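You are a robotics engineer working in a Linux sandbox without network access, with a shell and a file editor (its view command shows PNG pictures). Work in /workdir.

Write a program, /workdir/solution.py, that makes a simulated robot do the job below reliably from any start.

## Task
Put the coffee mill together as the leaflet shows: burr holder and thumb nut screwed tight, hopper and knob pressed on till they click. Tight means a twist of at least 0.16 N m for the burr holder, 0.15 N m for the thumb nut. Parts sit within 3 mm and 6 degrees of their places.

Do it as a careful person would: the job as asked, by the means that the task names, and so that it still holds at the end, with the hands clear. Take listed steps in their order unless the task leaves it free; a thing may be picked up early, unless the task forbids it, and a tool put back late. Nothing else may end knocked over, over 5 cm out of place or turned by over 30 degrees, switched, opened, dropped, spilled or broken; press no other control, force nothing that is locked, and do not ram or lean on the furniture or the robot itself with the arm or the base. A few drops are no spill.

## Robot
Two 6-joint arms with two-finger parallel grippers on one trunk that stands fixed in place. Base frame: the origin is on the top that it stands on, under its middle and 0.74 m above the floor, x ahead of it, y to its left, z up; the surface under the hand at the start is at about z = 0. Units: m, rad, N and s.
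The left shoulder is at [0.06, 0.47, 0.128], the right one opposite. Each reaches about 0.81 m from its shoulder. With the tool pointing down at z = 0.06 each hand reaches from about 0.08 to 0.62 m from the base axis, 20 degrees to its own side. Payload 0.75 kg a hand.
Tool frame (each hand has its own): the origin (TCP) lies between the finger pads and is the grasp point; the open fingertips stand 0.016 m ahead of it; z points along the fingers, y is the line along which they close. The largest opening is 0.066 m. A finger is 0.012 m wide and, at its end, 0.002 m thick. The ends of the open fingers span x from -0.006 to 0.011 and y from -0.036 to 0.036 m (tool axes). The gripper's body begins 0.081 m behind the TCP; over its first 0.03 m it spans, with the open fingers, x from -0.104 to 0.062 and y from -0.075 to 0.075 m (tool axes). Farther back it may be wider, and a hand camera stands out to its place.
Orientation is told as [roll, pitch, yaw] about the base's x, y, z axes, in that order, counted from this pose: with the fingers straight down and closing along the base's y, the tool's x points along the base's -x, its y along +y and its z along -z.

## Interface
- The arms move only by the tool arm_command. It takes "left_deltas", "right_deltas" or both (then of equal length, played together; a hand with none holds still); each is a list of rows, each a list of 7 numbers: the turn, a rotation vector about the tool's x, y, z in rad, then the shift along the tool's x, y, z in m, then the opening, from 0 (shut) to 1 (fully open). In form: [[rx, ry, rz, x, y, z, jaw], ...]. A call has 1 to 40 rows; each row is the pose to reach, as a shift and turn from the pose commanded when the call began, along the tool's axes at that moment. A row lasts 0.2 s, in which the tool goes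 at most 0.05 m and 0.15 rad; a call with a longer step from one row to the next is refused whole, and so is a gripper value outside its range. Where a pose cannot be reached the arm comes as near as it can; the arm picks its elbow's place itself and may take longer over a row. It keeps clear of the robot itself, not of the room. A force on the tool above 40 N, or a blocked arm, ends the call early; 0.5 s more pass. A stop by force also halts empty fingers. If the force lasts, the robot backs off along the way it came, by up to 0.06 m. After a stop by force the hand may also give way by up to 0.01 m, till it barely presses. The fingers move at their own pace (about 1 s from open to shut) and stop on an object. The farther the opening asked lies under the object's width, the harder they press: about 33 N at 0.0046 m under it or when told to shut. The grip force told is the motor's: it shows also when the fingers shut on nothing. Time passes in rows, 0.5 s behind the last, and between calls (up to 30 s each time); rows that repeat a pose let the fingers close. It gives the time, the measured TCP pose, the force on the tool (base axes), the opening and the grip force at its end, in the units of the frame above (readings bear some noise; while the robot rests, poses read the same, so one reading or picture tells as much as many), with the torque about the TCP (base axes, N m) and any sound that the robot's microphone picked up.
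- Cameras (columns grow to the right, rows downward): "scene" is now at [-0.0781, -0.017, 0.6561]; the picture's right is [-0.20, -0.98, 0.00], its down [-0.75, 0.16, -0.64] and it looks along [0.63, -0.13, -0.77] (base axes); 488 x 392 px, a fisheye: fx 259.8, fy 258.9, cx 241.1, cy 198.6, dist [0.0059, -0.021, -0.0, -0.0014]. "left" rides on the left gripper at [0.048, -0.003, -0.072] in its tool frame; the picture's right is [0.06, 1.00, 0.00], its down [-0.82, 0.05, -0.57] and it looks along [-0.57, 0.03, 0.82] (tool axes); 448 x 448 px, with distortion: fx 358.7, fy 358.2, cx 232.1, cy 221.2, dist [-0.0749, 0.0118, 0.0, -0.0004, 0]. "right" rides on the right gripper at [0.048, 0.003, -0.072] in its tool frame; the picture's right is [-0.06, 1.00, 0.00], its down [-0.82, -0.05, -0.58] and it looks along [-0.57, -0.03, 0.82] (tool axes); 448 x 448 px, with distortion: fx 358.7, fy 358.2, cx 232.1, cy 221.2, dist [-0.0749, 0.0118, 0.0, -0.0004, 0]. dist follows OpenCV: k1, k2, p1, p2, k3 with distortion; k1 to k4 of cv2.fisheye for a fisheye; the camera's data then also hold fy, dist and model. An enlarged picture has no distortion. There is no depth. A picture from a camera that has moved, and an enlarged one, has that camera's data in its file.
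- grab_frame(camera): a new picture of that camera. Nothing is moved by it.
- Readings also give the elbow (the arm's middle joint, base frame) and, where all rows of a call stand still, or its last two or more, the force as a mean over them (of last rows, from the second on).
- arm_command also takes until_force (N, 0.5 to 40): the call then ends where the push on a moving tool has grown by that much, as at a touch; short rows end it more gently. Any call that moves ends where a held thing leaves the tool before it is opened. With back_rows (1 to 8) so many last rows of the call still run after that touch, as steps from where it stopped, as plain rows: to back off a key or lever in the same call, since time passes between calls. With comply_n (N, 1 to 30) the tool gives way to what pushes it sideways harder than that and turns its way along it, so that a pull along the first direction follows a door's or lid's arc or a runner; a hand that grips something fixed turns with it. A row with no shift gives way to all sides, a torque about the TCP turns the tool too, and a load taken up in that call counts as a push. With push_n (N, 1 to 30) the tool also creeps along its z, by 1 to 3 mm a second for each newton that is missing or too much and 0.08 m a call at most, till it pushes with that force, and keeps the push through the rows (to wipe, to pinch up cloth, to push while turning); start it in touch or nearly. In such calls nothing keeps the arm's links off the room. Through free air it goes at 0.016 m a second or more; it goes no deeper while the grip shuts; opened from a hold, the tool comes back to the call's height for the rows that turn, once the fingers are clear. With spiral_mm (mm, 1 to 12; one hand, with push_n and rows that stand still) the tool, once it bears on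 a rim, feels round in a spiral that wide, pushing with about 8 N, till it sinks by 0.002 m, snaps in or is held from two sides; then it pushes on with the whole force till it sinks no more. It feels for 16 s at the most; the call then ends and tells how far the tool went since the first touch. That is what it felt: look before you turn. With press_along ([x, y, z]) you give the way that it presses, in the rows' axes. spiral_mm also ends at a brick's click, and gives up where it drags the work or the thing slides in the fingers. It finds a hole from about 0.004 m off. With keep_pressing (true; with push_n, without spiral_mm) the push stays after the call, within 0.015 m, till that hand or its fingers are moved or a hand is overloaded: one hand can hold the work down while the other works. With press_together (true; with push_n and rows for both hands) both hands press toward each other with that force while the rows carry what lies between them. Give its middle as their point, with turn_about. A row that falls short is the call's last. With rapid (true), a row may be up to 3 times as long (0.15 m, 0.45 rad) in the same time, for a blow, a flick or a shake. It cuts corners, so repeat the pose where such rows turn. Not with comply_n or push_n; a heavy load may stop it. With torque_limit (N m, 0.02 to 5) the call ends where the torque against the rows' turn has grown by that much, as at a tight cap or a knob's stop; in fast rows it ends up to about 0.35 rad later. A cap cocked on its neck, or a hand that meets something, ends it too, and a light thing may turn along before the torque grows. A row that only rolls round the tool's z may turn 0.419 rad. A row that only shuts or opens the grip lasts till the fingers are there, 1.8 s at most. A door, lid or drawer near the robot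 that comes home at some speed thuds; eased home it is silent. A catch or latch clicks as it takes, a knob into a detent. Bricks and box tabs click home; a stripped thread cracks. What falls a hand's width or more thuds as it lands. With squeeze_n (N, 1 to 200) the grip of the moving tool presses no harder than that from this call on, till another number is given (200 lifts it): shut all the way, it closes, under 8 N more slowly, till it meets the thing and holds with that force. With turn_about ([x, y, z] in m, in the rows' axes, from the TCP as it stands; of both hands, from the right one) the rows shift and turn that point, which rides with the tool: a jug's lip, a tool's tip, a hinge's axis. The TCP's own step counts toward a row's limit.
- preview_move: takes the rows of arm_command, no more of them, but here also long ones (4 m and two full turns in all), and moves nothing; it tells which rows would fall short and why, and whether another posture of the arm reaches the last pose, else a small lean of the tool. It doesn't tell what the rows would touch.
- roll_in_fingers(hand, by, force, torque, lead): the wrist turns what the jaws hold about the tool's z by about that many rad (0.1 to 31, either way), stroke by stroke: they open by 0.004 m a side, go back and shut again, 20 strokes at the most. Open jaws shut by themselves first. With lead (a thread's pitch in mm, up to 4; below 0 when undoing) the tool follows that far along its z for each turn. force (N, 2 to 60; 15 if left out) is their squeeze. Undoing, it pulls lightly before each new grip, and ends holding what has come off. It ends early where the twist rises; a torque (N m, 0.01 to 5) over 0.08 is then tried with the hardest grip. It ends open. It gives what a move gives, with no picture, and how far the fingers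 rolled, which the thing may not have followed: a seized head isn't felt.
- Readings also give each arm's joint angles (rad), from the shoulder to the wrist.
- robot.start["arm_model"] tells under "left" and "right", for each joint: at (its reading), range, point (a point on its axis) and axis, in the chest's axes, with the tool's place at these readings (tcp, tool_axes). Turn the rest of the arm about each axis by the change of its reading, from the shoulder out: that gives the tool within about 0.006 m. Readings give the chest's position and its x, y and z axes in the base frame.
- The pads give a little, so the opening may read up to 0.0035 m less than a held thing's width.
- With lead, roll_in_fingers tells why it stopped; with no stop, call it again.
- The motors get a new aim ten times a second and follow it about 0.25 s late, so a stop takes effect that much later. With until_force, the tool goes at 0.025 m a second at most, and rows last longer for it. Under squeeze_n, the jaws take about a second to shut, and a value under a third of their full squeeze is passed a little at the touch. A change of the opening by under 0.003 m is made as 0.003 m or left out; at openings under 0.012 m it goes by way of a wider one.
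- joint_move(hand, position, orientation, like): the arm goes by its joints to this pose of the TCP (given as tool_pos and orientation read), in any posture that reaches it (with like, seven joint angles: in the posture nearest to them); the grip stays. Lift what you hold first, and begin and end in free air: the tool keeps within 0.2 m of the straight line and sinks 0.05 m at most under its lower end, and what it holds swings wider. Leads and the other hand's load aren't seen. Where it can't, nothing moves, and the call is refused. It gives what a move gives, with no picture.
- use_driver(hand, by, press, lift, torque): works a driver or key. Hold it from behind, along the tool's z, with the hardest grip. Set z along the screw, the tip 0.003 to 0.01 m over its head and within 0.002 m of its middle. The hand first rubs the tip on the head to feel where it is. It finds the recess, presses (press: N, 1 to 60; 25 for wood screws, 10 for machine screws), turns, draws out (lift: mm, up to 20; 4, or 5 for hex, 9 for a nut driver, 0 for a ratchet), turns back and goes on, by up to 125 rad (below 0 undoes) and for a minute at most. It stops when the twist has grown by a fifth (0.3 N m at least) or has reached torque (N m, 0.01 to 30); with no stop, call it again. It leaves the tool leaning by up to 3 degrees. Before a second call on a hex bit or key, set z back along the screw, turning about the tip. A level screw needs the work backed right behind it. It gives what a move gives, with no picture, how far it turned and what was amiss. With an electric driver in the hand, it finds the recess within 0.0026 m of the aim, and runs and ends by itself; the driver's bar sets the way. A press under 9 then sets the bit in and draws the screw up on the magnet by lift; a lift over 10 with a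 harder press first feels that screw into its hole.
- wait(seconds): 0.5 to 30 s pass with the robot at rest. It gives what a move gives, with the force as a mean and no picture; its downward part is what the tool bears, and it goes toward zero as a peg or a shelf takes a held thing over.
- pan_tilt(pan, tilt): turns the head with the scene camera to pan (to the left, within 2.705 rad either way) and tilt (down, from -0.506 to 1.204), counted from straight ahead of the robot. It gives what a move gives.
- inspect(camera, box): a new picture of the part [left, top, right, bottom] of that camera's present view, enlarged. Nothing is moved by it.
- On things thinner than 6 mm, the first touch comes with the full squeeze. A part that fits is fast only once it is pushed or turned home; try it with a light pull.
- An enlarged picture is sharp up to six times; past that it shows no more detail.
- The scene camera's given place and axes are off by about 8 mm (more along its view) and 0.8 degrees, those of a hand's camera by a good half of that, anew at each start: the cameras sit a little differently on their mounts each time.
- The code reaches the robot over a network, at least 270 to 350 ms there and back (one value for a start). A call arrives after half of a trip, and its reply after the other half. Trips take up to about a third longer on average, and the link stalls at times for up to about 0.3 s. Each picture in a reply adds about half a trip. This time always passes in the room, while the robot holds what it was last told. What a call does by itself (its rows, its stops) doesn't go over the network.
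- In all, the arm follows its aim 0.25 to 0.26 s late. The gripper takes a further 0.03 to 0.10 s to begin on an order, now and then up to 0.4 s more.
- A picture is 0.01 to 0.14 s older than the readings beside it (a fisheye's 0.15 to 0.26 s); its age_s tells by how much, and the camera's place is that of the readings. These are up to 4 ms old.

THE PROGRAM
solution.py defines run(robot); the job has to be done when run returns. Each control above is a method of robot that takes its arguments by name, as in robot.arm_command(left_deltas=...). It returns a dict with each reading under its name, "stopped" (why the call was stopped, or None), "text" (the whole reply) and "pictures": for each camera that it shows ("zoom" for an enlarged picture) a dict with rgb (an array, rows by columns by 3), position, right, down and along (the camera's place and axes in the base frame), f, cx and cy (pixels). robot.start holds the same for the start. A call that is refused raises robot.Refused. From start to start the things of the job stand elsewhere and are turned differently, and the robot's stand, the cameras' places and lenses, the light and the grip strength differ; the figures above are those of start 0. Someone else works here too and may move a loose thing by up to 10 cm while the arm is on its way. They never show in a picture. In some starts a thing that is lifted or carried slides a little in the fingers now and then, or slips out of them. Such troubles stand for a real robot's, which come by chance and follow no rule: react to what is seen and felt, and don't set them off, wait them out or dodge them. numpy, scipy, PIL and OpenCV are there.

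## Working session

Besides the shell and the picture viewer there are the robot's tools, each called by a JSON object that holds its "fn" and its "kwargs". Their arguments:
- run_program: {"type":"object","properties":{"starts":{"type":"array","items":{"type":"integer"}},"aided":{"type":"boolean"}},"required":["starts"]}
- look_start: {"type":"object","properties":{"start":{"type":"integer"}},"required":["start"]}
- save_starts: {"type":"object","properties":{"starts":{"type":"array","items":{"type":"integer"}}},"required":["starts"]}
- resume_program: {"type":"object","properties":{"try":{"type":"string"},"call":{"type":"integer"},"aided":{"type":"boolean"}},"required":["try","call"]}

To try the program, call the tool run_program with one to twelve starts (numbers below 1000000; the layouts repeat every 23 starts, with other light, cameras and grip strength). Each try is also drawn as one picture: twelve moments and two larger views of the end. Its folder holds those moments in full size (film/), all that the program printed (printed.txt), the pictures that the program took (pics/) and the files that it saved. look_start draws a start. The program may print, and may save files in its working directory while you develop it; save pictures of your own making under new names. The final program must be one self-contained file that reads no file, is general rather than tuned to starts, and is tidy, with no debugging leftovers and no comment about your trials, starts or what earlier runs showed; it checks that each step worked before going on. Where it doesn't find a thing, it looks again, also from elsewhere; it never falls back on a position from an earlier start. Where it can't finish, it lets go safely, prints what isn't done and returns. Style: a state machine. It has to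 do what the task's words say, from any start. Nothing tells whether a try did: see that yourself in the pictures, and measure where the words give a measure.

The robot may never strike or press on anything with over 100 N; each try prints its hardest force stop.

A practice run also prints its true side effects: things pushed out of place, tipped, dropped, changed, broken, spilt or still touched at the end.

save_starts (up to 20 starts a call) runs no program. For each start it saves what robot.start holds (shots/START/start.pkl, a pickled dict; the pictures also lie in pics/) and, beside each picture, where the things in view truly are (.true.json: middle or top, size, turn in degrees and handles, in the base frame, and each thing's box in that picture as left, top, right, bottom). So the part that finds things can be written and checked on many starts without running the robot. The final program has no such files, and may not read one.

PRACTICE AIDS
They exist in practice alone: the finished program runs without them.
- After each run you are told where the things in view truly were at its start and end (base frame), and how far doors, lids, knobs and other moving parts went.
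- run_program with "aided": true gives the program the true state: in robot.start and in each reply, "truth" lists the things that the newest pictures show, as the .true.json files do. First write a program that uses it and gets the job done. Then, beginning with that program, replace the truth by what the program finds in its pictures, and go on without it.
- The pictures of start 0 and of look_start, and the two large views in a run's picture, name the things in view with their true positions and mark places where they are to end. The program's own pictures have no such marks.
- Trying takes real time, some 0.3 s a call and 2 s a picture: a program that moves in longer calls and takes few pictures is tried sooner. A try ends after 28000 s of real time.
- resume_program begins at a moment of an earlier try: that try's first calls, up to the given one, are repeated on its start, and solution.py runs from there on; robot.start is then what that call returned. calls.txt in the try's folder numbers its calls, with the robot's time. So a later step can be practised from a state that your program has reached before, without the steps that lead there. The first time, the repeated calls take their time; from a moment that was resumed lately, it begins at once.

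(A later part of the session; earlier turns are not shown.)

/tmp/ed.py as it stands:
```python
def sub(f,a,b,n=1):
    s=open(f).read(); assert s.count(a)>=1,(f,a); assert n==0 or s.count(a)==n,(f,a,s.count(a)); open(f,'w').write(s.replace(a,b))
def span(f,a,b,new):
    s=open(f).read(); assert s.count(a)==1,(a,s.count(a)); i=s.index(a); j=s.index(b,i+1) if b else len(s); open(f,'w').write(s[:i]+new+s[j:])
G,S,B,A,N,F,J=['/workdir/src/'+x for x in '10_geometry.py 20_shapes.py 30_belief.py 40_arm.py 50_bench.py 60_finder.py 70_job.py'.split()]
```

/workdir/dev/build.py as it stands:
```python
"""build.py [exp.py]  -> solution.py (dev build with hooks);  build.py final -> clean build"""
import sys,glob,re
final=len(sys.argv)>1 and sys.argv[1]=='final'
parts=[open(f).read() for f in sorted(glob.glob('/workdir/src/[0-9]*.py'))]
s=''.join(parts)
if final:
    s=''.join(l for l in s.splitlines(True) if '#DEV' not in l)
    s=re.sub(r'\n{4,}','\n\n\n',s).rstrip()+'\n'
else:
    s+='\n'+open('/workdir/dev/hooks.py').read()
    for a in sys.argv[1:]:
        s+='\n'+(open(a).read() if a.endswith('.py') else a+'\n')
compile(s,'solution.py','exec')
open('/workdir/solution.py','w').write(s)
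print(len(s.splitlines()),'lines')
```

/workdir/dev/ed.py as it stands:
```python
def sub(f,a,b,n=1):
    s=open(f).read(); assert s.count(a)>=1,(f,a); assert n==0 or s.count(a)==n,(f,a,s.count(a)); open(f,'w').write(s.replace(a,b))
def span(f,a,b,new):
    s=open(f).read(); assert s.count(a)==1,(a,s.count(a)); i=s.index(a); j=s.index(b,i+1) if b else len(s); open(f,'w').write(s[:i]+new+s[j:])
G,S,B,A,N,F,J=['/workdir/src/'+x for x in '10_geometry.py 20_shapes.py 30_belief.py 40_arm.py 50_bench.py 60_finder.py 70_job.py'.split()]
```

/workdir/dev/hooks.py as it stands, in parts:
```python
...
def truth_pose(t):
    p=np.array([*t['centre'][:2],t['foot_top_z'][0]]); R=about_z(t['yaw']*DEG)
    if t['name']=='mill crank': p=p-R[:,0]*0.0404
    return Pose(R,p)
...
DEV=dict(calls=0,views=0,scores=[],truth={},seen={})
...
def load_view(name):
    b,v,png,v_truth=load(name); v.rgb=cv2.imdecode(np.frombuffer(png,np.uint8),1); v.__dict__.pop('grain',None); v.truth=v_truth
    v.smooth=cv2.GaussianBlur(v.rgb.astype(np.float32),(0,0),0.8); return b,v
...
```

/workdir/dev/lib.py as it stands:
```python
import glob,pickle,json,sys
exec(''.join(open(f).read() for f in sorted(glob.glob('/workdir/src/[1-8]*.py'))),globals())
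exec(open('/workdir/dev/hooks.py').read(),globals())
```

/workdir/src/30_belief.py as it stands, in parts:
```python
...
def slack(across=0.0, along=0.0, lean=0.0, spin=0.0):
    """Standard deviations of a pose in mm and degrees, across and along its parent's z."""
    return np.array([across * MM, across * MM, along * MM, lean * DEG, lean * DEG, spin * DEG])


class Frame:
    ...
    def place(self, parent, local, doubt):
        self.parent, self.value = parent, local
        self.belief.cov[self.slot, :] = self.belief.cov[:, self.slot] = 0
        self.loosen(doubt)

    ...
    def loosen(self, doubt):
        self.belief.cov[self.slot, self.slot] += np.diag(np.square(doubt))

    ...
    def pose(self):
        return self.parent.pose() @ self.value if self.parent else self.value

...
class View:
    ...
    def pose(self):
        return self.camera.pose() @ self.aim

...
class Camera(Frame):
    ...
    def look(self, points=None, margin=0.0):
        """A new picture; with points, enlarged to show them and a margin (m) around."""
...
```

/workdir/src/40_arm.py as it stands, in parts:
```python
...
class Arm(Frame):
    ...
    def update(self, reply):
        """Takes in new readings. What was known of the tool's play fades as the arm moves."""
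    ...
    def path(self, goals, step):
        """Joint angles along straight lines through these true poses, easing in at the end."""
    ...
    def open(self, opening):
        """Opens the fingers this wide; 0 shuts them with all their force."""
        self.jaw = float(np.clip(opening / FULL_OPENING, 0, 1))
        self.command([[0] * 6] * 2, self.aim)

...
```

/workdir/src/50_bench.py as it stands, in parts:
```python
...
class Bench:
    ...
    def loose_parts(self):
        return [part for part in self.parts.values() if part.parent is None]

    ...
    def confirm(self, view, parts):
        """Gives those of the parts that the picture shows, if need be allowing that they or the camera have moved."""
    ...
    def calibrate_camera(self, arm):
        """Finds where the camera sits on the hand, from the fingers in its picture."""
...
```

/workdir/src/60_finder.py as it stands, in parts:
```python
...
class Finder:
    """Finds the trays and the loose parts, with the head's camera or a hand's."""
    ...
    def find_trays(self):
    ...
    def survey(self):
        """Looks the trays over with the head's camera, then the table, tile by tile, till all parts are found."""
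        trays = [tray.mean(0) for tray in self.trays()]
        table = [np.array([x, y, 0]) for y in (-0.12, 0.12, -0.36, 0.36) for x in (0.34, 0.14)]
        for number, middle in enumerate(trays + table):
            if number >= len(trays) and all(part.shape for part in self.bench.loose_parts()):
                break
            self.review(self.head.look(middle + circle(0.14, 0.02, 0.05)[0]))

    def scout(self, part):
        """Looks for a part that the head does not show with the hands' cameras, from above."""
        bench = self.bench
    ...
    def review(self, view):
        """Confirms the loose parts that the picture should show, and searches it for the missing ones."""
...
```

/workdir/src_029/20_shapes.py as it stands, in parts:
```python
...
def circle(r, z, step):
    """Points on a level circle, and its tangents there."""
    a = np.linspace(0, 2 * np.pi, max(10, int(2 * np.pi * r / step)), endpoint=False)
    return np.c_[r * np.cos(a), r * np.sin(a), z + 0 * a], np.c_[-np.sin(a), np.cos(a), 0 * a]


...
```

```bash
cd /workdir; cat > dev/t_cal.py <<'E'
"""replay survey + calibration views of a run with the present code"""
exec(open('/workdir/dev/lib.py').read())
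dev_view=lambda *a:None; dev_log=lambda *a:None
for d in sorted(glob.glob('/workdir/runs/'+sys.argv[1]+'*')):
    fs=sorted(glob.glob(d+'/views/v*')); b,v0=load_view(fs[0]); head=v0.camera; T={}
    head.place(None,head.nominal,slack(10,12,.9,.9)); fi=Finder(b); fi.head=head; head.look=lambda: v0; fi.find_trays()
    t0=time.time(); done=0; out=[]
    for f in fs[1:60]:
        o,v=load_view(f); T={**v.truth,**T}; name=v.camera.name; parts=os.path.basename(f)[:-4].split('_')[2].split('-')
        if name=='scene' and (done or int(os.path.basename(f)[1:4])>5): continue
        for a,oa in zip(b.arms,o.arms): a.update(o.link.reply)
        v.belief=b.belief; v.camera=head if name=='scene' else b.arms[name=='right'].camera; DEV['scores'].clear()
        if name=='scene': fi.review(v)
        elif parts==['hand']: arm=b.arms[name=='right']; arm.camera.look=lambda *a: v; b.calibrate_camera(arm); done+=1
        elif 'jar' in parts and len(parts)>5:
            if name=='left' and done<2: continue
            if done>=2: fi.review(v); out.append(' '.join(DEV['scores'])); break
        else:
            ps_=[b.parts[k] for k in parts if b.parts[k].shape]; b.confirm(v,ps_); out.append(' '.join(DEV['scores']))
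    e=np.array([(p.pose().p-truth_pose(T[k]).p)[:2]*1000 for k,p in b.parts.items() if p.shape is not None and k in T])
    print(os.path.basename(d),len(e),e.mean(0).round(1),e.std(0).round(1),[np.degrees(a.value).round(1).tolist() for a in b.arms],f'{time.time()-t0:.0f}s',flush=True)
    if len(sys.argv)>2: print('\n'.join('      '+x for x in out))
E
export OMP_NUM_THREADS=1; python3 dev/t_cal.py 029_start27 v; (python3 dev/t_cal.py 029_start2[3-69] > /tmp/a.txt & python3 dev/t_cal.py 029_start[34] > /tmp/b.txt; wait; cat /tmp/a.txt /tmp/b.txt)
```

```text
029_start27 7 [1.5 5. ] [1. 2.] [[-0.3, 0.1, 0.3, -2.6, 1.6, -0.3], [-0.0, -0.2, 0.0, 1.6, -1.0, -1.9]] 28s
      holder:0.86 knob:0.00/92 nut:0.99 | holder:0.81 knob:0.83 nut:0.96 gain 0.05!
      holder:0.88 knob:0.77 nut:0.95
      holder:0.89 knob:0.91 nut:0.91
      holder:0.81 knob:0.95 nut:0.99
      hopper:0.98 crank:0.00/169 spindle:0.00/134 | hopper:0.98 crank:0.90 spindle:0.81 gain 0.23!
      hopper:0.94 crank:0.90 spindle:0.71
      hopper:0.93 crank:0.93 spindle:0.83
      jar:0.96
029_start23 8 [-4.   1.5] [0.8 1.2] [[1.0, 0.5, 0.1, -3.3, 0.3, -0.8], [-0.2, -0.2, 0.1, 0.6, 1.2, -3.4]] 23s
029_start24 8 [-1.3  1.2] [3.6 3. ] [[-0.3, 0.1, 0.1, 1.8, 0.5, 0.7], [0.1, -0.2, 0.0, 1.4, -1.0, -0.4]] 25s
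029_start25 8 [-4.3 -2.4] [0.9 1.8] [[0.3, 0.2, -0.1, 2.0, -0.7, 4.2], [-0.2, -0.1, 0.3, -0.1, 1.1, 1.9]] 21s
029_start26 8 [-1.7 -2.3] [0.9 1.4] [[-0.2, 0.4, -0.2, 1.7, 0.0, 2.2], [0.9, 0.1, 0.1, -2.9, -0.3, -3.1]] 22s
029_start29 8 [-2.1 -0.1] [0.4 1.5] [[-0.9, -0.1, 0.2, 2.7, 0.9, -0.2], [-0.0, -0.3, 0.3, 0.9, -0.0, 1.4]] 19s
029_start30 8 [-2.1 -0.6] [0.7 2. ] [[-0.7, 0.0, 0.2, 3.6, 0.2, -0.5], [-0.0, -0.1, 0.3, 0.7, -0.2, -1.4]] 24s
029_start32 7 [-7.4  3.2] [0.9 2.8] [[1.1, -0.0, 0.3, -1.2, -0.9, -0.1], [-1.0, -0.1, 0.2, 4.3, 2.1, -0.4]] 29s
029_start33 8 [0.6 1.1] [0.8 0.8] [[0.1, 0.2, 0.2, 0.7, -1.0, 1.5], [-0.5, -0.2, 0.2, 1.9, -0.5, 1.6]] 22s
029_start34 8 [3.7 2.7] [0.8 0.8] [[0.3, 0.3, 0.0, -1.3, -0.9, 1.5], [0.4, -0.1, -0.0, 0.3, -1.7, 3.1]] 19s
029_start45 8 [ 0.1 -1.5] [0.6 0.7] [[0.1, 0.3, -0.1, 1.0, -1.2, 1.2], [0.6, 0.0, 0.0, -2.1, -0.1, 0.1]] 23s
```

```bash
cd /workdir; export OMP_NUM_THREADS=1; sed -i "s/^    if len(sys.argv)>2: print(.*/&; print(e.round(1).tolist())/" dev/t_cal.py; (python3 dev/t_cal.py 029_start24 v > /tmp/a.txt; python3 dev/t_cal.py 029_start23 v >> /tmp/a.txt) & (python3 dev/t_cal.py 029_start32 v > /tmp/b.txt;python3 dev/t_cal.py 029_start25 v >> /tmp/b.txt); wait; cat /tmp/a.txt /tmp/b.txt
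```

```text
029_start24 8 [-1.3  1.2] [3.6 3. ] [[-0.3, 0.1, 0.1, 1.8, 0.5, 0.7], [0.1, -0.2, 0.0, 1.4, -1.0, -0.4]] 27s
      holder:0.91 ring:0.87 knob:0.00/82 nut:0.90 | holder:0.94 ring:0.87 knob:0.93 nut:0.97 gain 0.11!
      holder:0.88 ring:0.92 knob:0.83 nut:0.86
      holder:0.81 ring:0.88 knob:0.94 nut:0.98
      hopper:0.94 crank:0.00/199 spindle:0.84 | hopper:0.92 crank:0.72 spindle:0.81 gain 0.06!
      hopper:0.92 crank:0.81 spindle:0.81
      hopper:0.96 crank:0.81 spindle:0.84
      
[[2.8, 3.0], [-4.6, -1.2], [2.3, 4.3], [-5.5, -2.3], [2.4, 5.0], [1.6, 4.2], [-5.5, -1.5], [-4.1, -2.2]]
029_start23 8 [-4.   1.5] [0.8 1.2] [[1.0, 0.5, 0.1, -3.3, 0.3, -0.8], [-0.2, -0.2, 0.1, 0.6, 1.2, -3.4]] 26s
      holder:0.82 ring:0.87 knob:0.67/83 nut:0.53/70 | holder:0.86 ring:0.86 knob:0.93 nut:0.82 gain 0.12!
      holder:0.81 ring:0.92 knob:0.60/116 nut:0.71 | holder:0.82 ring:0.92 knob:0.88 nut:0.73 gain 0.07!
      holder:0.77 ring:0.87 knob:0.72 nut:0.90
      hopper:0.91 crank:0.75 spindle:0.59/141 | hopper:0.96 crank:0.95 spindle:0.84 gain 0.16!
      hopper:0.94 crank:0.93 spindle:0.75
      hopper:0.94 crank:0.92 spindle:0.86
      jar:0.91
[[-2.8, 1.6], [-2.9, 1.1], [-4.9, 2.9], [-4.2, 0.2], [-4.8, 2.9], [-4.6, 2.9], [-4.0, 1.2], [-3.4, -0.6]]
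029_start32 7 [-7.4  3.2] [0.9 2.8] [[1.1, -0.0, 0.3, -1.2, -0.9, -0.1], [-1.0, -0.1, 0.2, 4.3, 2.1, -0.4]] 32s
      holder:0.89 ring:0.90 knob:0.00/91 nut:0.88 | holder:0.89 ring:0.90 knob:0.85 nut:0.96 gain 0.08!
      holder:0.93 ring:0.90 knob:0.75 nut:0.90
      holder:0.87 ring:0.89 knob:0.80 nut:0.99
      hopper:0.81 crank:0.00/223 spindle:0.51/140 | hopper:0.94 crank:0.74 spindle:0.83 gain 0.22!
      hopper:0.92 crank:0.82 spindle:0.67/156 | hopper:0.88 crank:0.85 spindle:0.73 gain 0.02
      hopper:0.96 crank:0.80 spindle:0.84
      jar:0.76 holder:0.87 ring:0.80 nut:0.51/51 knob:0.00/45 | jar:0.83 holder:0.88 ring:0.84 nut:1.00 knob:0.00 gain 0.10! spin(holder):2/0.69/0.64 spin(ring):82/0.71/0.66
[[-7.6, 4.2], [-6.4, 1.8], [-8.6, 5.4], [-6.3, -1.2], [-8.5, 5.8], [-8.0, 6.2], [-6.6, 0.0]]
029_start25 8 [-4.3 -2.4] [0.9 1.8] [[0.3, 0.2, -0.1, 2.0, -0.7, 4.2], [-0.2, -0.1, 0.3, -0.1, 1.1, 1.9]] 24s
      holder:0.90 ring:0.98 knob:0.86 nut:0.93
      holder:0.92 ring:0.99 knob:0.70 nut:0.89
      holder:0.84 ring:0.94 knob:0.83 nut:0.99
      hopper:0.97 crank:0.90 spindle:0.87
      hopper:0.94 crank:0.86 spindle:0.92
      hopper:0.98 crank:0.91 spindle:0.90
      jar:0.85 holder:0.89 ring:0.88 nut:0.71 spin(holder):0/0.66/0.62 spin(ring):-18/0.65/0.59
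[[-2.7, -1.7], [-4.2, -3.5], [-5.5, -0.6], [-4.2, -4.5], [-5.4, 0.0], [-4.9, -0.5], [-4.5, -4.3], [-3.0, -4.0]]
```

```bash
cd /workdir; cat > /tmp/e.py <<'E'
exec(open('/workdir/dev/ed.py').read())
sub(F,"""            self.review(self.head.look(middle + circle(0.14, 0.02, 0.05)[0]))
""","""            self.review(self.head.look(middle + circle(0.14, 0.02, 0.05)[0]))
            for part in self.bench.loose_parts():
                part.loosen(slack(1.5))
""")
E
python3 /tmp/e.py; python3 dev/build.py "MOST_SETBACKS=3"
```

```text
1841 lines
```

{"fn": "run_program", "kwargs": {"starts": [27,29,34,45,26,31,35,36,37,38,39,40], "aided": true}}

```text
start 27: the program ran to its end; ended at 1356 s after 635 calls; force stops 0; side effects: none; picture: runs/030_start27/film.png
truly, at the start (base frame, m): coffee mill jar middle [0.364, -0.103, 0.036], turned 170.0 degrees; mill spindle middle [0.383, -0.355, 0.045], turned 76.0 degrees; ring burr middle [0.367, 0.166, 0.015], turned 118.0 degrees; mill crank middle [0.287, -0.384, 0.017], turned -100.0 degrees; burr holder middle [0.278, 0.085, 0.019], turned 88.0 degrees; mill hopper middle [0.359, -0.442, 0.029], turned 76.0 degrees; thumb nut middle [0.368, 0.079, 0.013], turned 88.0 degrees; crank knob middle [0.278, 0.175, 0.021], turned 88.0 degrees; dish tray middle [0.321, 0.126, 0.006], turned -92.0 degrees; checked tea towel middle [0.309, 0.495, 0.021], its own corners [[0.298, 0.499, 0.001], [0.382, 0.561, 0.001], [0.266, 0.584, 0.001], [0.289, 0.328, 0.001]], 29% lying open; leaflet middle [0.573, -0.087, 0.133], turned -93.0 degrees; dish tray middle [0.328, -0.393, 0.006], turned -104.0 degrees
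truly, at the end (base frame, m): coffee mill jar middle [0.163, 0.003, 0.036], turned 66.0 degrees; mill spindle middle [0.164, 0.003, 0.118], turned 171.0 degrees; ring burr middle [0.163, 0.003, 0.087], turned 115.0 degrees; mill crank middle [0.206, 0.0, 0.146], turned -3.0 degrees; burr holder middle [0.163, 0.003, 0.074], turned -65.0 degrees; mill hopper middle [0.163, 0.003, 0.102], turned 65.0 degrees; thumb nut middle [0.165, 0.002, 0.156], turned 147.0 degrees; crank knob middle [0.245, -0.002, 0.155], turned 146.0 degrees; dish tray middle [0.328, -0.393, 0.006], turned -104.0 degrees; dish tray middle [0.321, 0.126, 0.006], turned -92.0 degrees; checked tea towel middle [0.309, 0.495, 0.021], its own corners [[0.298, 0.499, 0.001], [0.382, 0.561, 0.001], [0.266, 0.584, 0.001], [0.289, 0.328, 0.001]], 29% lying open; leaflet middle [0.573, -0.087, 0.133], turned -93.0 degrees
pick: not in its place any more: jar
The mill is put together.

start 29: the program ran to its end; ended at 1386 s after 606 calls; force stops 0; side effects: none; picture: runs/030_start29/film.png
truly, at the start (base frame, m): coffee mill jar middle [0.334, -0.191, 0.036], turned 137.0 degrees; mill spindle middle [0.374, -0.401, 0.045], turned 101.0 degrees; ring burr middle [0.363, 0.026, 0.015], turned 93.0 degrees; mill crank middle [0.299, -0.468, 0.017], turned -75.0 degrees; burr holder middle [0.247, -0.01, 0.019], turned 63.0 degrees; mill hopper middle [0.389, -0.489, 0.029], turned 101.0 degrees; thumb nut middle [0.326, -0.053, 0.013], turned 63.0 degrees; crank knob middle [0.285, 0.072, 0.021], turned 63.0 degrees; dish tray middle [0.304, 0.009, 0.006], turned -117.0 degrees; leaflet middle [0.575, -0.32, 0.133], turned -88.0 degrees; dish tray middle [0.34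, -0.459, 0.006], turned -79.0 degrees
truly, at the end (base frame, m): coffee mill jar middle [0.154, 0.002, 0.036], turned 76.0 degrees; mill spindle middle [0.154, 0.002, 0.118], turned 86.0 degrees; ring burr middle [0.153, 0.001, 0.087], turned -168.0 degrees; mill crank middle [0.196, 0.003, 0.147], turned 1.0 degrees; burr holder middle [0.154, 0.002, 0.074], turned -168.0 degrees; mill hopper middle [0.154, 0.002, 0.102], turned 142.0 degrees; thumb nut middle [0.155, 0.002, 0.155], turned -149.0 degrees; crank knob middle [0.235, 0.004, 0.156], turned 138.0 degrees; checked tea towel middle [0.309, 0.445, 0.021], its own corners [[0.298, 0.449, 0.001], [0.382, 0.511, 0.001], [0.266, 0.534, 0.001], [0.289, 0.278, 0.001]], 29% lying open; dish tray middle [0.34, -0.459, 0.006], turned -79.0 degrees; leaflet middle [0.575, -0.32, 0.133], turned -88.0 degrees; dish tray middle [0.304, 0.009, 0.006], turned -117.0 degrees
The mill is put together.

start 34: the program ran to its end; ended at 1381 s after 604 calls; force stops 0; side effects: none; picture: runs/030_start34/film.png
truly, at the start (base frame, m): coffee mill jar middle [0.303, -0.156, 0.036], turned -113.0 degrees; mill spindle middle [0.38, -0.36, 0.045], turned 90.0 degrees; ring burr middle [0.38, 0.099, 0.015], turned 107.0 degrees; mill crank middle [0.293, -0.41, 0.017], turned -86.0 degrees; burr holder middle [0.277, 0.036, 0.019], turned 77.0 degrees; mill hopper middle [0.377, -0.45, 0.029], turned 90.0 degrees; thumb nut middle [0.364, 0.014, 0.013], turned 77.0 degrees; crank knob middle [0.294, 0.125, 0.021], turned 77.0 degrees; dish tray middle [0.327, 0.068, 0.006], turned -103.0 degrees; leaflet middle [0.591, -0.129, 0.133], turned -98.0 degrees; dish tray middle [0.335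, -0.41, 0.006], turned -90.0 degrees; checked tea towel middle [0.309, 0.445, 0.021], its own corners [[0.298, 0.449, 0.001], [0.382, 0.511, 0.001], [0.266, 0.534, 0.001], [0.289, 0.278, 0.001]], 29% lying open
truly, at the end (base frame, m): coffee mill jar middle [0.158, 0.0, 0.036], turned 156.0 degrees; mill spindle middle [0.159, 0.0, 0.118], turned 173.0 degrees; ring burr middle [0.159, 0.0, 0.087], turned 92.0 degrees; mill crank middle [0.201, -0.001, 0.146], turned -1.0 degrees; burr holder middle [0.159, 0.0, 0.074], turned -88.0 degrees; mill hopper middle [0.159, 0.0, 0.102], turned 44.0 degrees; thumb nut middle [0.16, 0.0, 0.156], turned 149.0 degrees; crank knob middle [0.24, -0.002, 0.155], turned 140.0 degrees; dish tray middle [0.335, -0.41, 0.006], turned -90.0 degrees; checked tea towel middle [0.309, 0.445, 0.021], its own corners [[0.298, 0.449, 0.001], [0.382, 0.511, 0.001], [0.266, 0.534, 0.001], [0.289, 0.278, 0.001]], 29% lying open; dish tray middle [0.327, 0.068, 0.006], turned -103.0 degrees; leaflet middle [0.591, -0.129, 0.133], turned -98.0 degrees
pick: not in its place any more: jar
The mill is put together.

start 45: the program ran to its end; ended at 1319 s after 602 calls; force stops 0; side effects: none; picture: runs/030_start45/film.png
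truly, at the start (base frame, m): coffee mill jar middle [0.311, -0.199, 0.036], turned -137.0 degrees; mill spindle middle [0.374, -0.405, 0.045], turned 98.0 degrees; ring burr middle [0.374, 0.031, 0.015], turned 109.0 degrees; mill crank middle [0.294, -0.467, 0.017], turned -78.0 degrees; burr holder middle [0.273, -0.034, 0.019], turned 79.0 degrees; mill hopper middle [0.383, -0.495, 0.029], turned 98.0 degrees; thumb nut middle [0.36, -0.055, 0.013], turned 79.0 degrees; crank knob middle [0.287, 0.054, 0.021], turned 79.0 degrees; dish tray middle [0.322, -0.002, 0.006], turned -101.0 degrees; dish tray middle [0.336, -0.461, 0.006], turned -82.0 degrees; leaflet middle [0.58, -0.112, 0.133], turned -99.0 degrees; checked tea towel middle [0.309, 0.395, 0.021], its own corners [[0.298, 0.399, 0.001], [0.382, 0.461, 0.001], [0.266, 0.484, 0.001], [0.289, 0.228, 0.001]], 29% lying open
truly, at the end (base frame, m): coffee mill jar middle [0.155, -0.001, 0.036], turned 113.0 degrees; mill spindle middle [0.155, 0.0, 0.118], turned 87.0 degrees; ring burr middle [0.155, -0.001, 0.087], turned 168.0 degrees; mill crank middle [0.197, 0.001, 0.146], turned 2.0 degrees; burr holder middle [0.155, -0.001, 0.074], turned 168.0 degrees; mill hopper middle [0.155, -0.001, 0.102], turned 161.0 degrees; thumb nut middle [0.157, -0.001, 0.156], turned -88.0 degrees; crank knob middle [0.237, 0.003, 0.155], turned 74.0 degrees; checked tea towel middle [0.309, 0.395, 0.021], its own corners [[0.298, 0.399, 0.001], [0.382, 0.461, 0.001], [0.266, 0.484, 0.001], [0.289, 0.228, 0.001]], 29% lying open; dish tray middle [0.336, -0.461, 0.006], turned -82.0 degrees; leaflet middle [0.58, -0.112, 0.133], turned -99.0 degrees; dish tray middle [0.322, -0.002, 0.006], turned -101.0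 degrees
The mill is put together.

start 26: the program ran to its end; ended at 1614 s after 681 calls; force stops 0; side effects: none; picture: runs/030_start26/film.png
truly, at the start (base frame, m): coffee mill jar middle [0.296, -0.023, 0.036], turned 143.0 degrees; mill spindle middle [0.377, -0.165, 0.045], turned 84.0 degrees; ring burr middle [0.376, 0.209, 0.015], turned 117.0 degrees; mill crank middle [0.286, -0.207, 0.017], turned -92.0 degrees; burr holder middle [0.285, 0.129, 0.019], turned 87.0 degrees; mill hopper middle [0.366, -0.255, 0.029], turned 84.0 degrees; thumb nut middle [0.375, 0.121, 0.013], turned 87.0 degrees; crank knob middle [0.286, 0.219, 0.021], turned 87.0 degrees; leaflet middle [0.559, 0.021, 0.133], turned -96.0 degrees; dish tray middle [0.328, -0.211, 0.006], turned -96.0 degrees; dish tray middle [0.329, 0.169, 0.006], turned -93.0 degrees
truly, at the end (base frame, m): coffee mill jar middle [0.159, 0.004, 0.036], turned 60.0 degrees; mill spindle middle [0.16, 0.004, 0.118], turned 82.0 degrees; ring burr middle [0.159, 0.004, 0.087], turned 124.0 degrees; mill crank middle [0.202, 0.002, 0.146], turned -2.0 degrees; burr holder middle [0.159, 0.004, 0.074], turned -56.0 degrees; mill hopper middle [0.159, 0.004, 0.102], turned 29.0 degrees; thumb nut middle [0.161, 0.004, 0.156], turned 118.0 degrees; crank knob middle [0.241, 0.001, 0.155], turned 150.0 degrees; dish tray middle [0.328, -0.211, 0.006], turned -96.0 degrees; dish tray middle [0.329, 0.169, 0.006], turned -93.0 degrees; checked tea towel middle [0.309, 0.594, 0.021], its own corners [[0.298, 0.599, 0.001], [0.382, 0.661, 0.001], [0.266, 0.684, 0.001], [0.289, 0.428, 0.001]], 29% lying open; leaflet middle [0.559, 0.021, 0.133], turned -96.0 degrees
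check: the crank does not sit right
insert: the crank does not go in
pick: not in its place any more: knob
The mill is put together.

start 31: the program ran to its end; ended at 1422 s after 624 calls; force stops 0; side effects: none; picture: runs/030_start31/film.png
truly, at the start (base frame, m): coffee mill jar middle [0.37, -0.016, 0.036], turned -16.0 degrees; mill spindle middle [0.38, -0.238, 0.045], turned 98.0 degrees; ring burr middle [0.374, 0.238, 0.015], turned 122.0 degrees; mill crank middle [0.3, -0.3, 0.017], turned -78.0 degrees; burr holder middle [0.29, 0.151, 0.019], turned 92.0 degrees; mill hopper middle [0.389, -0.328, 0.029], turned 98.0 degrees; thumb nut middle [0.38, 0.151, 0.013], turned 92.0 degrees; crank knob middle [0.284, 0.241, 0.021], turned 92.0 degrees; dish tray middle [0.33, 0.195, 0.006], turned -88.0 degrees; leaflet middle [0.582, -0.156, 0.133], turned -87.0 degrees; dish tray middle [0.342, -0.294, 0.006], turned -82.0 degrees; checked tea towel middle [0.309, 0.594, 0.021], its own corners [[0.298, 0.599, 0.001], [0.382, 0.661, 0.001], [0.266, 0.684, 0.001], [0.289, 0.428, 0.001]], 29% lying open
truly, at the end (base frame, m): coffee mill jar middle [0.158, 0.002, 0.036], turned -84.0 degrees; mill spindle middle [0.158, 0.002, 0.118], turned -94.0 degrees; ring burr middle [0.157, 0.002, 0.087], turned 140.0 degrees; mill crank middle [0.2, 0.003, 0.147], turned 1.0 degrees; burr holder middle [0.158, 0.002, 0.074], turned -40.0 degrees; mill hopper middle [0.158, 0.002, 0.102], turned 26.0 degrees; thumb nut middle [0.159, 0.002, 0.156], turned 151.0 degrees; crank knob middle [0.239, 0.004, 0.156], turned 151.0 degrees; dish tray middle [0.342, -0.294, 0.006], turned -82.0 degrees; dish tray middle [0.33, 0.195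, 0.006], turned -88.0 degrees; leaflet middle [0.582, -0.156, 0.133], turned -87.0 degrees; checked tea towel middle [0.309, 0.594, 0.021], its own corners [[0.298, 0.599, 0.001], [0.382, 0.661, 0.001], [0.266, 0.684, 0.001], [0.289, 0.428, 0.001]], 29% lying open
insert: the crank has left the right hand
The mill is put together.

start 35: the program ran to its end; ended at 1464 s after 607 calls; force stops 0; side effects: none; picture: runs/030_start35/film.png
truly, at the start (base frame, m): coffee mill jar middle [0.321, -0.179, 0.036], turned -6.0 degrees; mill spindle middle [0.393, -0.359, 0.045], turned 75.0 degrees; ring burr middle [0.387, 0.112, 0.015], turned 114.0 degrees; mill crank middle [0.296, -0.385, 0.017], turned -101.0 degrees; burr holder middle [0.291, 0.038, 0.019], turned 84.0 degrees; mill hopper middle [0.367, -0.445, 0.029], turned 75.0 degrees; thumb nut middle [0.38, 0.025, 0.013], turned 84.0 degrees; crank knob middle [0.298, 0.128, 0.021], turned 84.0 degrees; dish tray middle [0.338, 0.075, 0.006], turned -96.0 degrees; leaflet middle [0.591, -0.07, 0.133], turned -88.0 degrees; dish tray middle [0.337, -0.396, 0.006], turned -105.0 degrees
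truly, at the end (base frame, m): coffee mill jar middle [0.156, 0.0, 0.036], turned -82.0 degrees; mill spindle middle [0.157, 0.0, 0.118], turned 172.0 degrees; ring burr middle [0.156, 0.0, 0.087], turned 128.0 degrees; mill crank middle [0.198, -0.002, 0.147], turned -2.0 degrees; burr holder middle [0.156, 0.0, 0.074], turned -52.0 degrees; mill hopper middle [0.156, 0.0, 0.102], turned 57.0 degrees; thumb nut middle [0.158, 0.0, 0.155], turned 121.0 degrees; crank knob middle [0.238, -0.003, 0.156], turned 142.0 degrees; dish tray middle [0.337, -0.396, 0.006], turned -105.0 degrees; checked tea towel middle [0.309, 0.495, 0.021], its own corners [[0.298, 0.499, 0.001], [0.382, 0.561, 0.001], [0.266, 0.584, 0.001], [0.289, 0.328, 0.001]], 29% lying open; dish tray middle [0.338, 0.075, 0.006], turned -96.0 degrees; leaflet middle [0.591, -0.07, 0.133], turned -88.0 degrees
fasten: the right camera does not show the crank
fasten: the nut is not on its thread
The mill is put together.

start 36: the program ran to its end; ended at 1501 s after 719 calls; force stops 0; side effects: none; picture: runs/030_start36/film.png
truly, at the start (base frame, m): coffee mill jar middle [0.334, -0.035, 0.036], turned 61.0 degrees; mill spindle middle [0.402, -0.262, 0.045], turned 74.0 degrees; ring burr middle [0.392, 0.243, 0.015], turned 120.0 degrees; mill crank middle [0.304, -0.287, 0.017], turned -102.0 degrees; burr holder middle [0.304, 0.16, 0.019], turned 90.0 degrees; mill hopper middle [0.374, -0.348, 0.029], turned 74.0 degrees; thumb nut middle [0.394, 0.156, 0.013], turned 90.0 degrees; crank knob middle [0.302, 0.25, 0.021], turned 90.0 degrees; leaflet middle [0.596, 0.053, 0.133], turned -88.0 degrees; dish tray middle [0.347, 0.201, 0.006], turned -90.0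 degrees; dish tray middle [0.345, -0.298, 0.006], turned -106.0 degrees; checked tea towel middle [0.309, 0.594, 0.021], its own corners [[0.298, 0.599, 0.001], [0.382, 0.661, 0.001], [0.266, 0.684, 0.001], [0.289, 0.428, 0.001]], 29% lying open
truly, at the end (base frame, m): coffee mill jar middle [0.161, 0.0, 0.036], turned -16.0 degrees; mill spindle middle [0.162, 0.0, 0.118], turned 172.0 degrees; ring burr middle [0.161, 0.0, 0.087], turned 134.0 degrees; mill crank middle [0.203, -0.001, 0.147], turned -2.0 degrees; burr holder middle [0.161, 0.0, 0.074], turned -46.0 degrees; mill hopper middle [0.161, 0.0, 0.102], turned 39.0 degrees; thumb nut middle [0.162, 0.0, 0.155], turned 148.0 degrees; crank knob middle [0.242, -0.003, 0.156], turned 136.0 degrees; dish tray middle [0.345, -0.298, 0.006], turned -106.0 degrees; dish tray middle [0.347, 0.202, 0.006], turned -90.0 degrees; checked tea towel middle [0.309, 0.594, 0.021], its own corners [[0.298, 0.599, 0.001], [0.382, 0.661, 0.001], [0.266, 0.684, 0.001], [0.289, 0.428, 0.001]], 29% lying open; leaflet middle [0.596, 0.053, 0.133], turned -88.0 degrees
insert: the hopper will not line up
The mill is put together.

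start 37: the program ran to its end; ended at 1625 s after 668 calls; force stops 0; side effects: none; picture: runs/030_start37/film.png
truly, at the start (base frame, m): coffee mill jar middle [0.325, -0.108, 0.036], turned 176.0 degrees; mill spindle middle [0.372, -0.344, 0.045], turned 94.0 degrees; ring burr middle [0.355, 0.106, 0.015], turned 115.0 degrees; mill crank middle [0.288, -0.4, 0.017], turned -82.0 degrees; burr holder middle [0.262, 0.029, 0.019], turned 85.0 degrees; mill hopper middle [0.374, -0.434, 0.029], turned 94.0 degrees; thumb nut middle [0.351, 0.019, 0.013], turned 85.0 degrees; crank knob middle [0.266, 0.119, 0.021], turned 85.0 degrees; dish tray middle [0.307, 0.068, 0.006], turned -95.0 degrees; leaflet middle [0.557, -0.065, 0.133], turned -92.0 degrees; dish tray middle [0.33, -0.396, 0.006], turned -86.0 degrees; checked tea towel middle [0.309, 0.495, 0.021], its own corners [[0.298, 0.499, 0.001], [0.382, 0.561, 0.001], [0.266, 0.584, 0.001], [0.289, 0.328, 0.001]], 29% lying open
truly, at the end (base frame, m): coffee mill jar middle [0.156, 0.011, 0.036], turned 66.0 degrees; mill spindle middle [0.156, 0.01, 0.118], turned -96.0 degrees; ring burr middle [0.156, 0.011, 0.087], turned 104.0 degrees; mill crank middle [0.198, 0.011, 0.147], turned 0.0 degrees; burr holder middle [0.156, 0.011, 0.074], turned -76.0 degrees; mill hopper middle [0.156, 0.011, 0.102], turned 88.0 degrees; thumb nut middle [0.157, 0.011, 0.155], turned 90.0 degrees; crank knob middle [0.237, 0.011, 0.155], turned 150.0 degrees; dish tray middle [0.33, -0.396, 0.006], turned -86.0 degrees; checked tea towel middle [0.309, 0.495, 0.021], its own corners [[0.298, 0.499, 0.001], [0.382, 0.561, 0.001], [0.266, 0.584, 0.001], [0.289, 0.328, 0.001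]], 29% lying open; dish tray middle [0.307, 0.068, 0.006], turned -95.0 degrees; leaflet middle [0.557, -0.065, 0.133], turned -92.0 degrees
pick: the ring is not under the left hand
insert: the nut has left the left hand
Not seen in place at the end: jar

start 38: the program ran to its end; ended at 1348 s after 618 calls; force stops 0; side effects: none; picture: runs/030_start38/film.png
truly, at the start (base frame, m): coffee mill jar middle [0.358, -0.174, 0.036], turned 87.0 degrees; mill spindle middle [0.376, -0.278, 0.045], turned 86.0 degrees; ring burr middle [0.374, 0.112, 0.015], turned 120.0 degrees; mill crank middle [0.286, -0.323, 0.017], turned -90.0 degrees; burr holder middle [0.287, 0.029, 0.019], turned 90.0 degrees; mill hopper middle [0.367, -0.367, 0.029], turned 86.0 degrees; thumb nut middle [0.377, 0.025, 0.013], turned 90.0 degrees; crank knob middle [0.284, 0.119, 0.021], turned 90.0 degrees; dish tray middle [0.329, 0.071, 0.006], turned -90.0 degrees; leaflet middle [0.571, -0.22, 0.133], turned -98.0 degrees; dish tray middle [0.328, -0.325, 0.006], turned -94.0 degrees; checked tea towel middle [0.309, 0.495, 0.021], its own corners [[0.298, 0.499, 0.001], [0.382, 0.561, 0.001], [0.266, 0.584, 0.001], [0.289, 0.328, 0.001]], 29% lying open
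truly, at the end (base frame, m): coffee mill jar middle [0.161, 0.005, 0.036], turned 1.0 degrees; mill spindle middle [0.162, 0.005, 0.118], turned -97.0 degrees; ring burr middle [0.161, 0.006, 0.087], turned 136.0 degrees; mill crank middle [0.203, 0.004, 0.146], turned -1.0 degrees; burr holder middle [0.161, 0.005, 0.074], turned -44.0 degrees; mill hopper middle [0.161, 0.005, 0.102], turned 93.0 degrees; thumb nut middle [0.163, 0.005, 0.156], turned 119.0 degrees; crank knob middle [0.243, 0.003, 0.155], turned 151.0 degrees; dish tray middle [0.328, -0.325, 0.006], turned -94.0 degrees; leaflet middle [0.571, -0.22, 0.133], turned -98.0 degrees; checked tea towel middle [0.309, 0.495, 0.021], its own corners [[0.298, 0.499, 0.001], [0.382, 0.561, 0.001], [0.266, 0.584, 0.001], [0.289, 0.328, 0.001]], 29% lying open; dish tray middle [0.329, 0.07, 0.006], turned -90.0 degrees
pick: not in its place any more: jar
The mill is put together.

start 39: the program ran to its end; ended at 1374 s after 629 calls; force stops 0; side effects: none; picture: runs/030_start39/film.png
truly, at the start (base frame, m): coffee mill jar middle [0.277, -0.112, 0.036], turned 88.0 degrees; mill spindle middle [0.394, -0.263, 0.045], turned 66.0 degrees; ring burr middle [0.382, 0.174, 0.015], turned 122.0 degrees; mill crank middle [0.294, -0.274, 0.017], turned -110.0 degrees; burr holder middle [0.298, 0.087, 0.019], turned 92.0 degrees; mill hopper middle [0.355, -0.344, 0.029], turned 66.0 degrees; thumb nut middle [0.389, 0.087, 0.013], turned 92.0 degrees; crank knob middle [0.292, 0.176, 0.021], turned 92.0 degrees; dish tray middle [0.339, 0.13, 0.006], turned -88.0 degrees; dish tray middle [0.333, -0.29, 0.006], turned -114.0 degrees; leaflet middle [0.604, -0.153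, 0.133], turned -85.0 degrees; checked tea towel middle [0.309, 0.545, 0.021], its own corners [[0.298, 0.549, 0.001], [0.382, 0.611, 0.001], [0.266, 0.634, 0.001], [0.289, 0.378, 0.001]], 29% lying open
truly, at the end (base frame, m): coffee mill jar middle [0.158, 0.003, 0.036], turned 21.0 degrees; mill spindle middle [0.159, 0.003, 0.118], turned 177.0 degrees; ring burr middle [0.159, 0.003, 0.087], turned 155.0 degrees; mill crank middle [0.2, 0.005, 0.147], turned 3.0 degrees; burr holder middle [0.158, 0.003, 0.074], turned -25.0 degrees; mill hopper middle [0.158, 0.003, 0.102], turned 60.0 degrees; thumb nut middle [0.16, 0.003, 0.156], turned 153.0 degrees; crank knob middle [0.24, 0.007, 0.156], turned 143.0 degrees; dish tray middle [0.333, -0.29, 0.006], turned -114.0 degrees; dish tray middle [0.339, 0.13, 0.006], turned -88.0 degrees; checked tea towel middle [0.309, 0.545, 0.021], its own corners [[0.298, 0.549, 0.001], [0.382, 0.611, 0.001], [0.266, 0.634, 0.001], [0.289, 0.378, 0.001]], 29% lying open; leaflet middle [0.604, -0.153, 0.133], turned -85.0 degrees
The mill is put together.

start 40: the program ran to its end; ended at 1407 s after 652 calls; force stops 0; side effects: none; picture: runs/030_start40/film.png
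truly, at the start (base frame, m): coffee mill jar middle [0.318, -0.187, 0.036], turned -59.0 degrees; mill spindle middle [0.364, -0.34, 0.045], turned 99.0 degrees; ring burr middle [0.388, 0.156, 0.015], turned 125.0 degrees; mill crank middle [0.286, -0.404, 0.017], turned -77.0 degrees; burr holder middle [0.308, 0.065, 0.019], turned 95.0 degrees; mill hopper middle [0.375, -0.43, 0.029], turned 99.0 degrees; thumb nut middle [0.398, 0.07, 0.013], turned 95.0 degrees; crank knob middle [0.298, 0.155, 0.021], turned 95.0 degrees; dish tray middle [0.347, 0.11, 0.006], turned -85.0 degrees; leaflet middle [0.577, -0.051, 0.133], turned -93.0 degrees; dish tray middle [0.327, -0.397, 0.006], turned -81.0 degrees
truly, at the end (base frame, m): coffee mill jar middle [0.167, 0.006, 0.036], turned -180.0 degrees; mill spindle middle [0.167, 0.006, 0.118], turned -97.0 degrees; ring burr middle [0.167, 0.006, 0.087], turned 92.0 degrees; mill crank middle [0.209, 0.005, 0.147], turned -1.0 degrees; burr holder middle [0.167, 0.006, 0.074], turned -88.0 degrees; mill hopper middle [0.167, 0.006, 0.102], turned 114.0 degrees; thumb nut middle [0.168, 0.006, 0.155], turned -91.0 degrees; crank knob middle [0.248, 0.004, 0.156], turned 168.0 degrees; dish tray middle [0.327, -0.397, 0.006], turned -81.0 degrees; checked tea towel middle [0.309, 0.495, 0.021], its own corners [[0.298, 0.499, 0.001], [0.382, 0.561, 0.001], [0.266, 0.584, 0.001], [0.289, 0.328, 0.001]], 29% lying open; dish tray middle [0.347, 0.111, 0.006], turned -85.0 degrees; leaflet middle [0.577, -0.051, 0.133], turned -93.0 degrees
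insert: the jar has left the right hand
The mill is put together.
```

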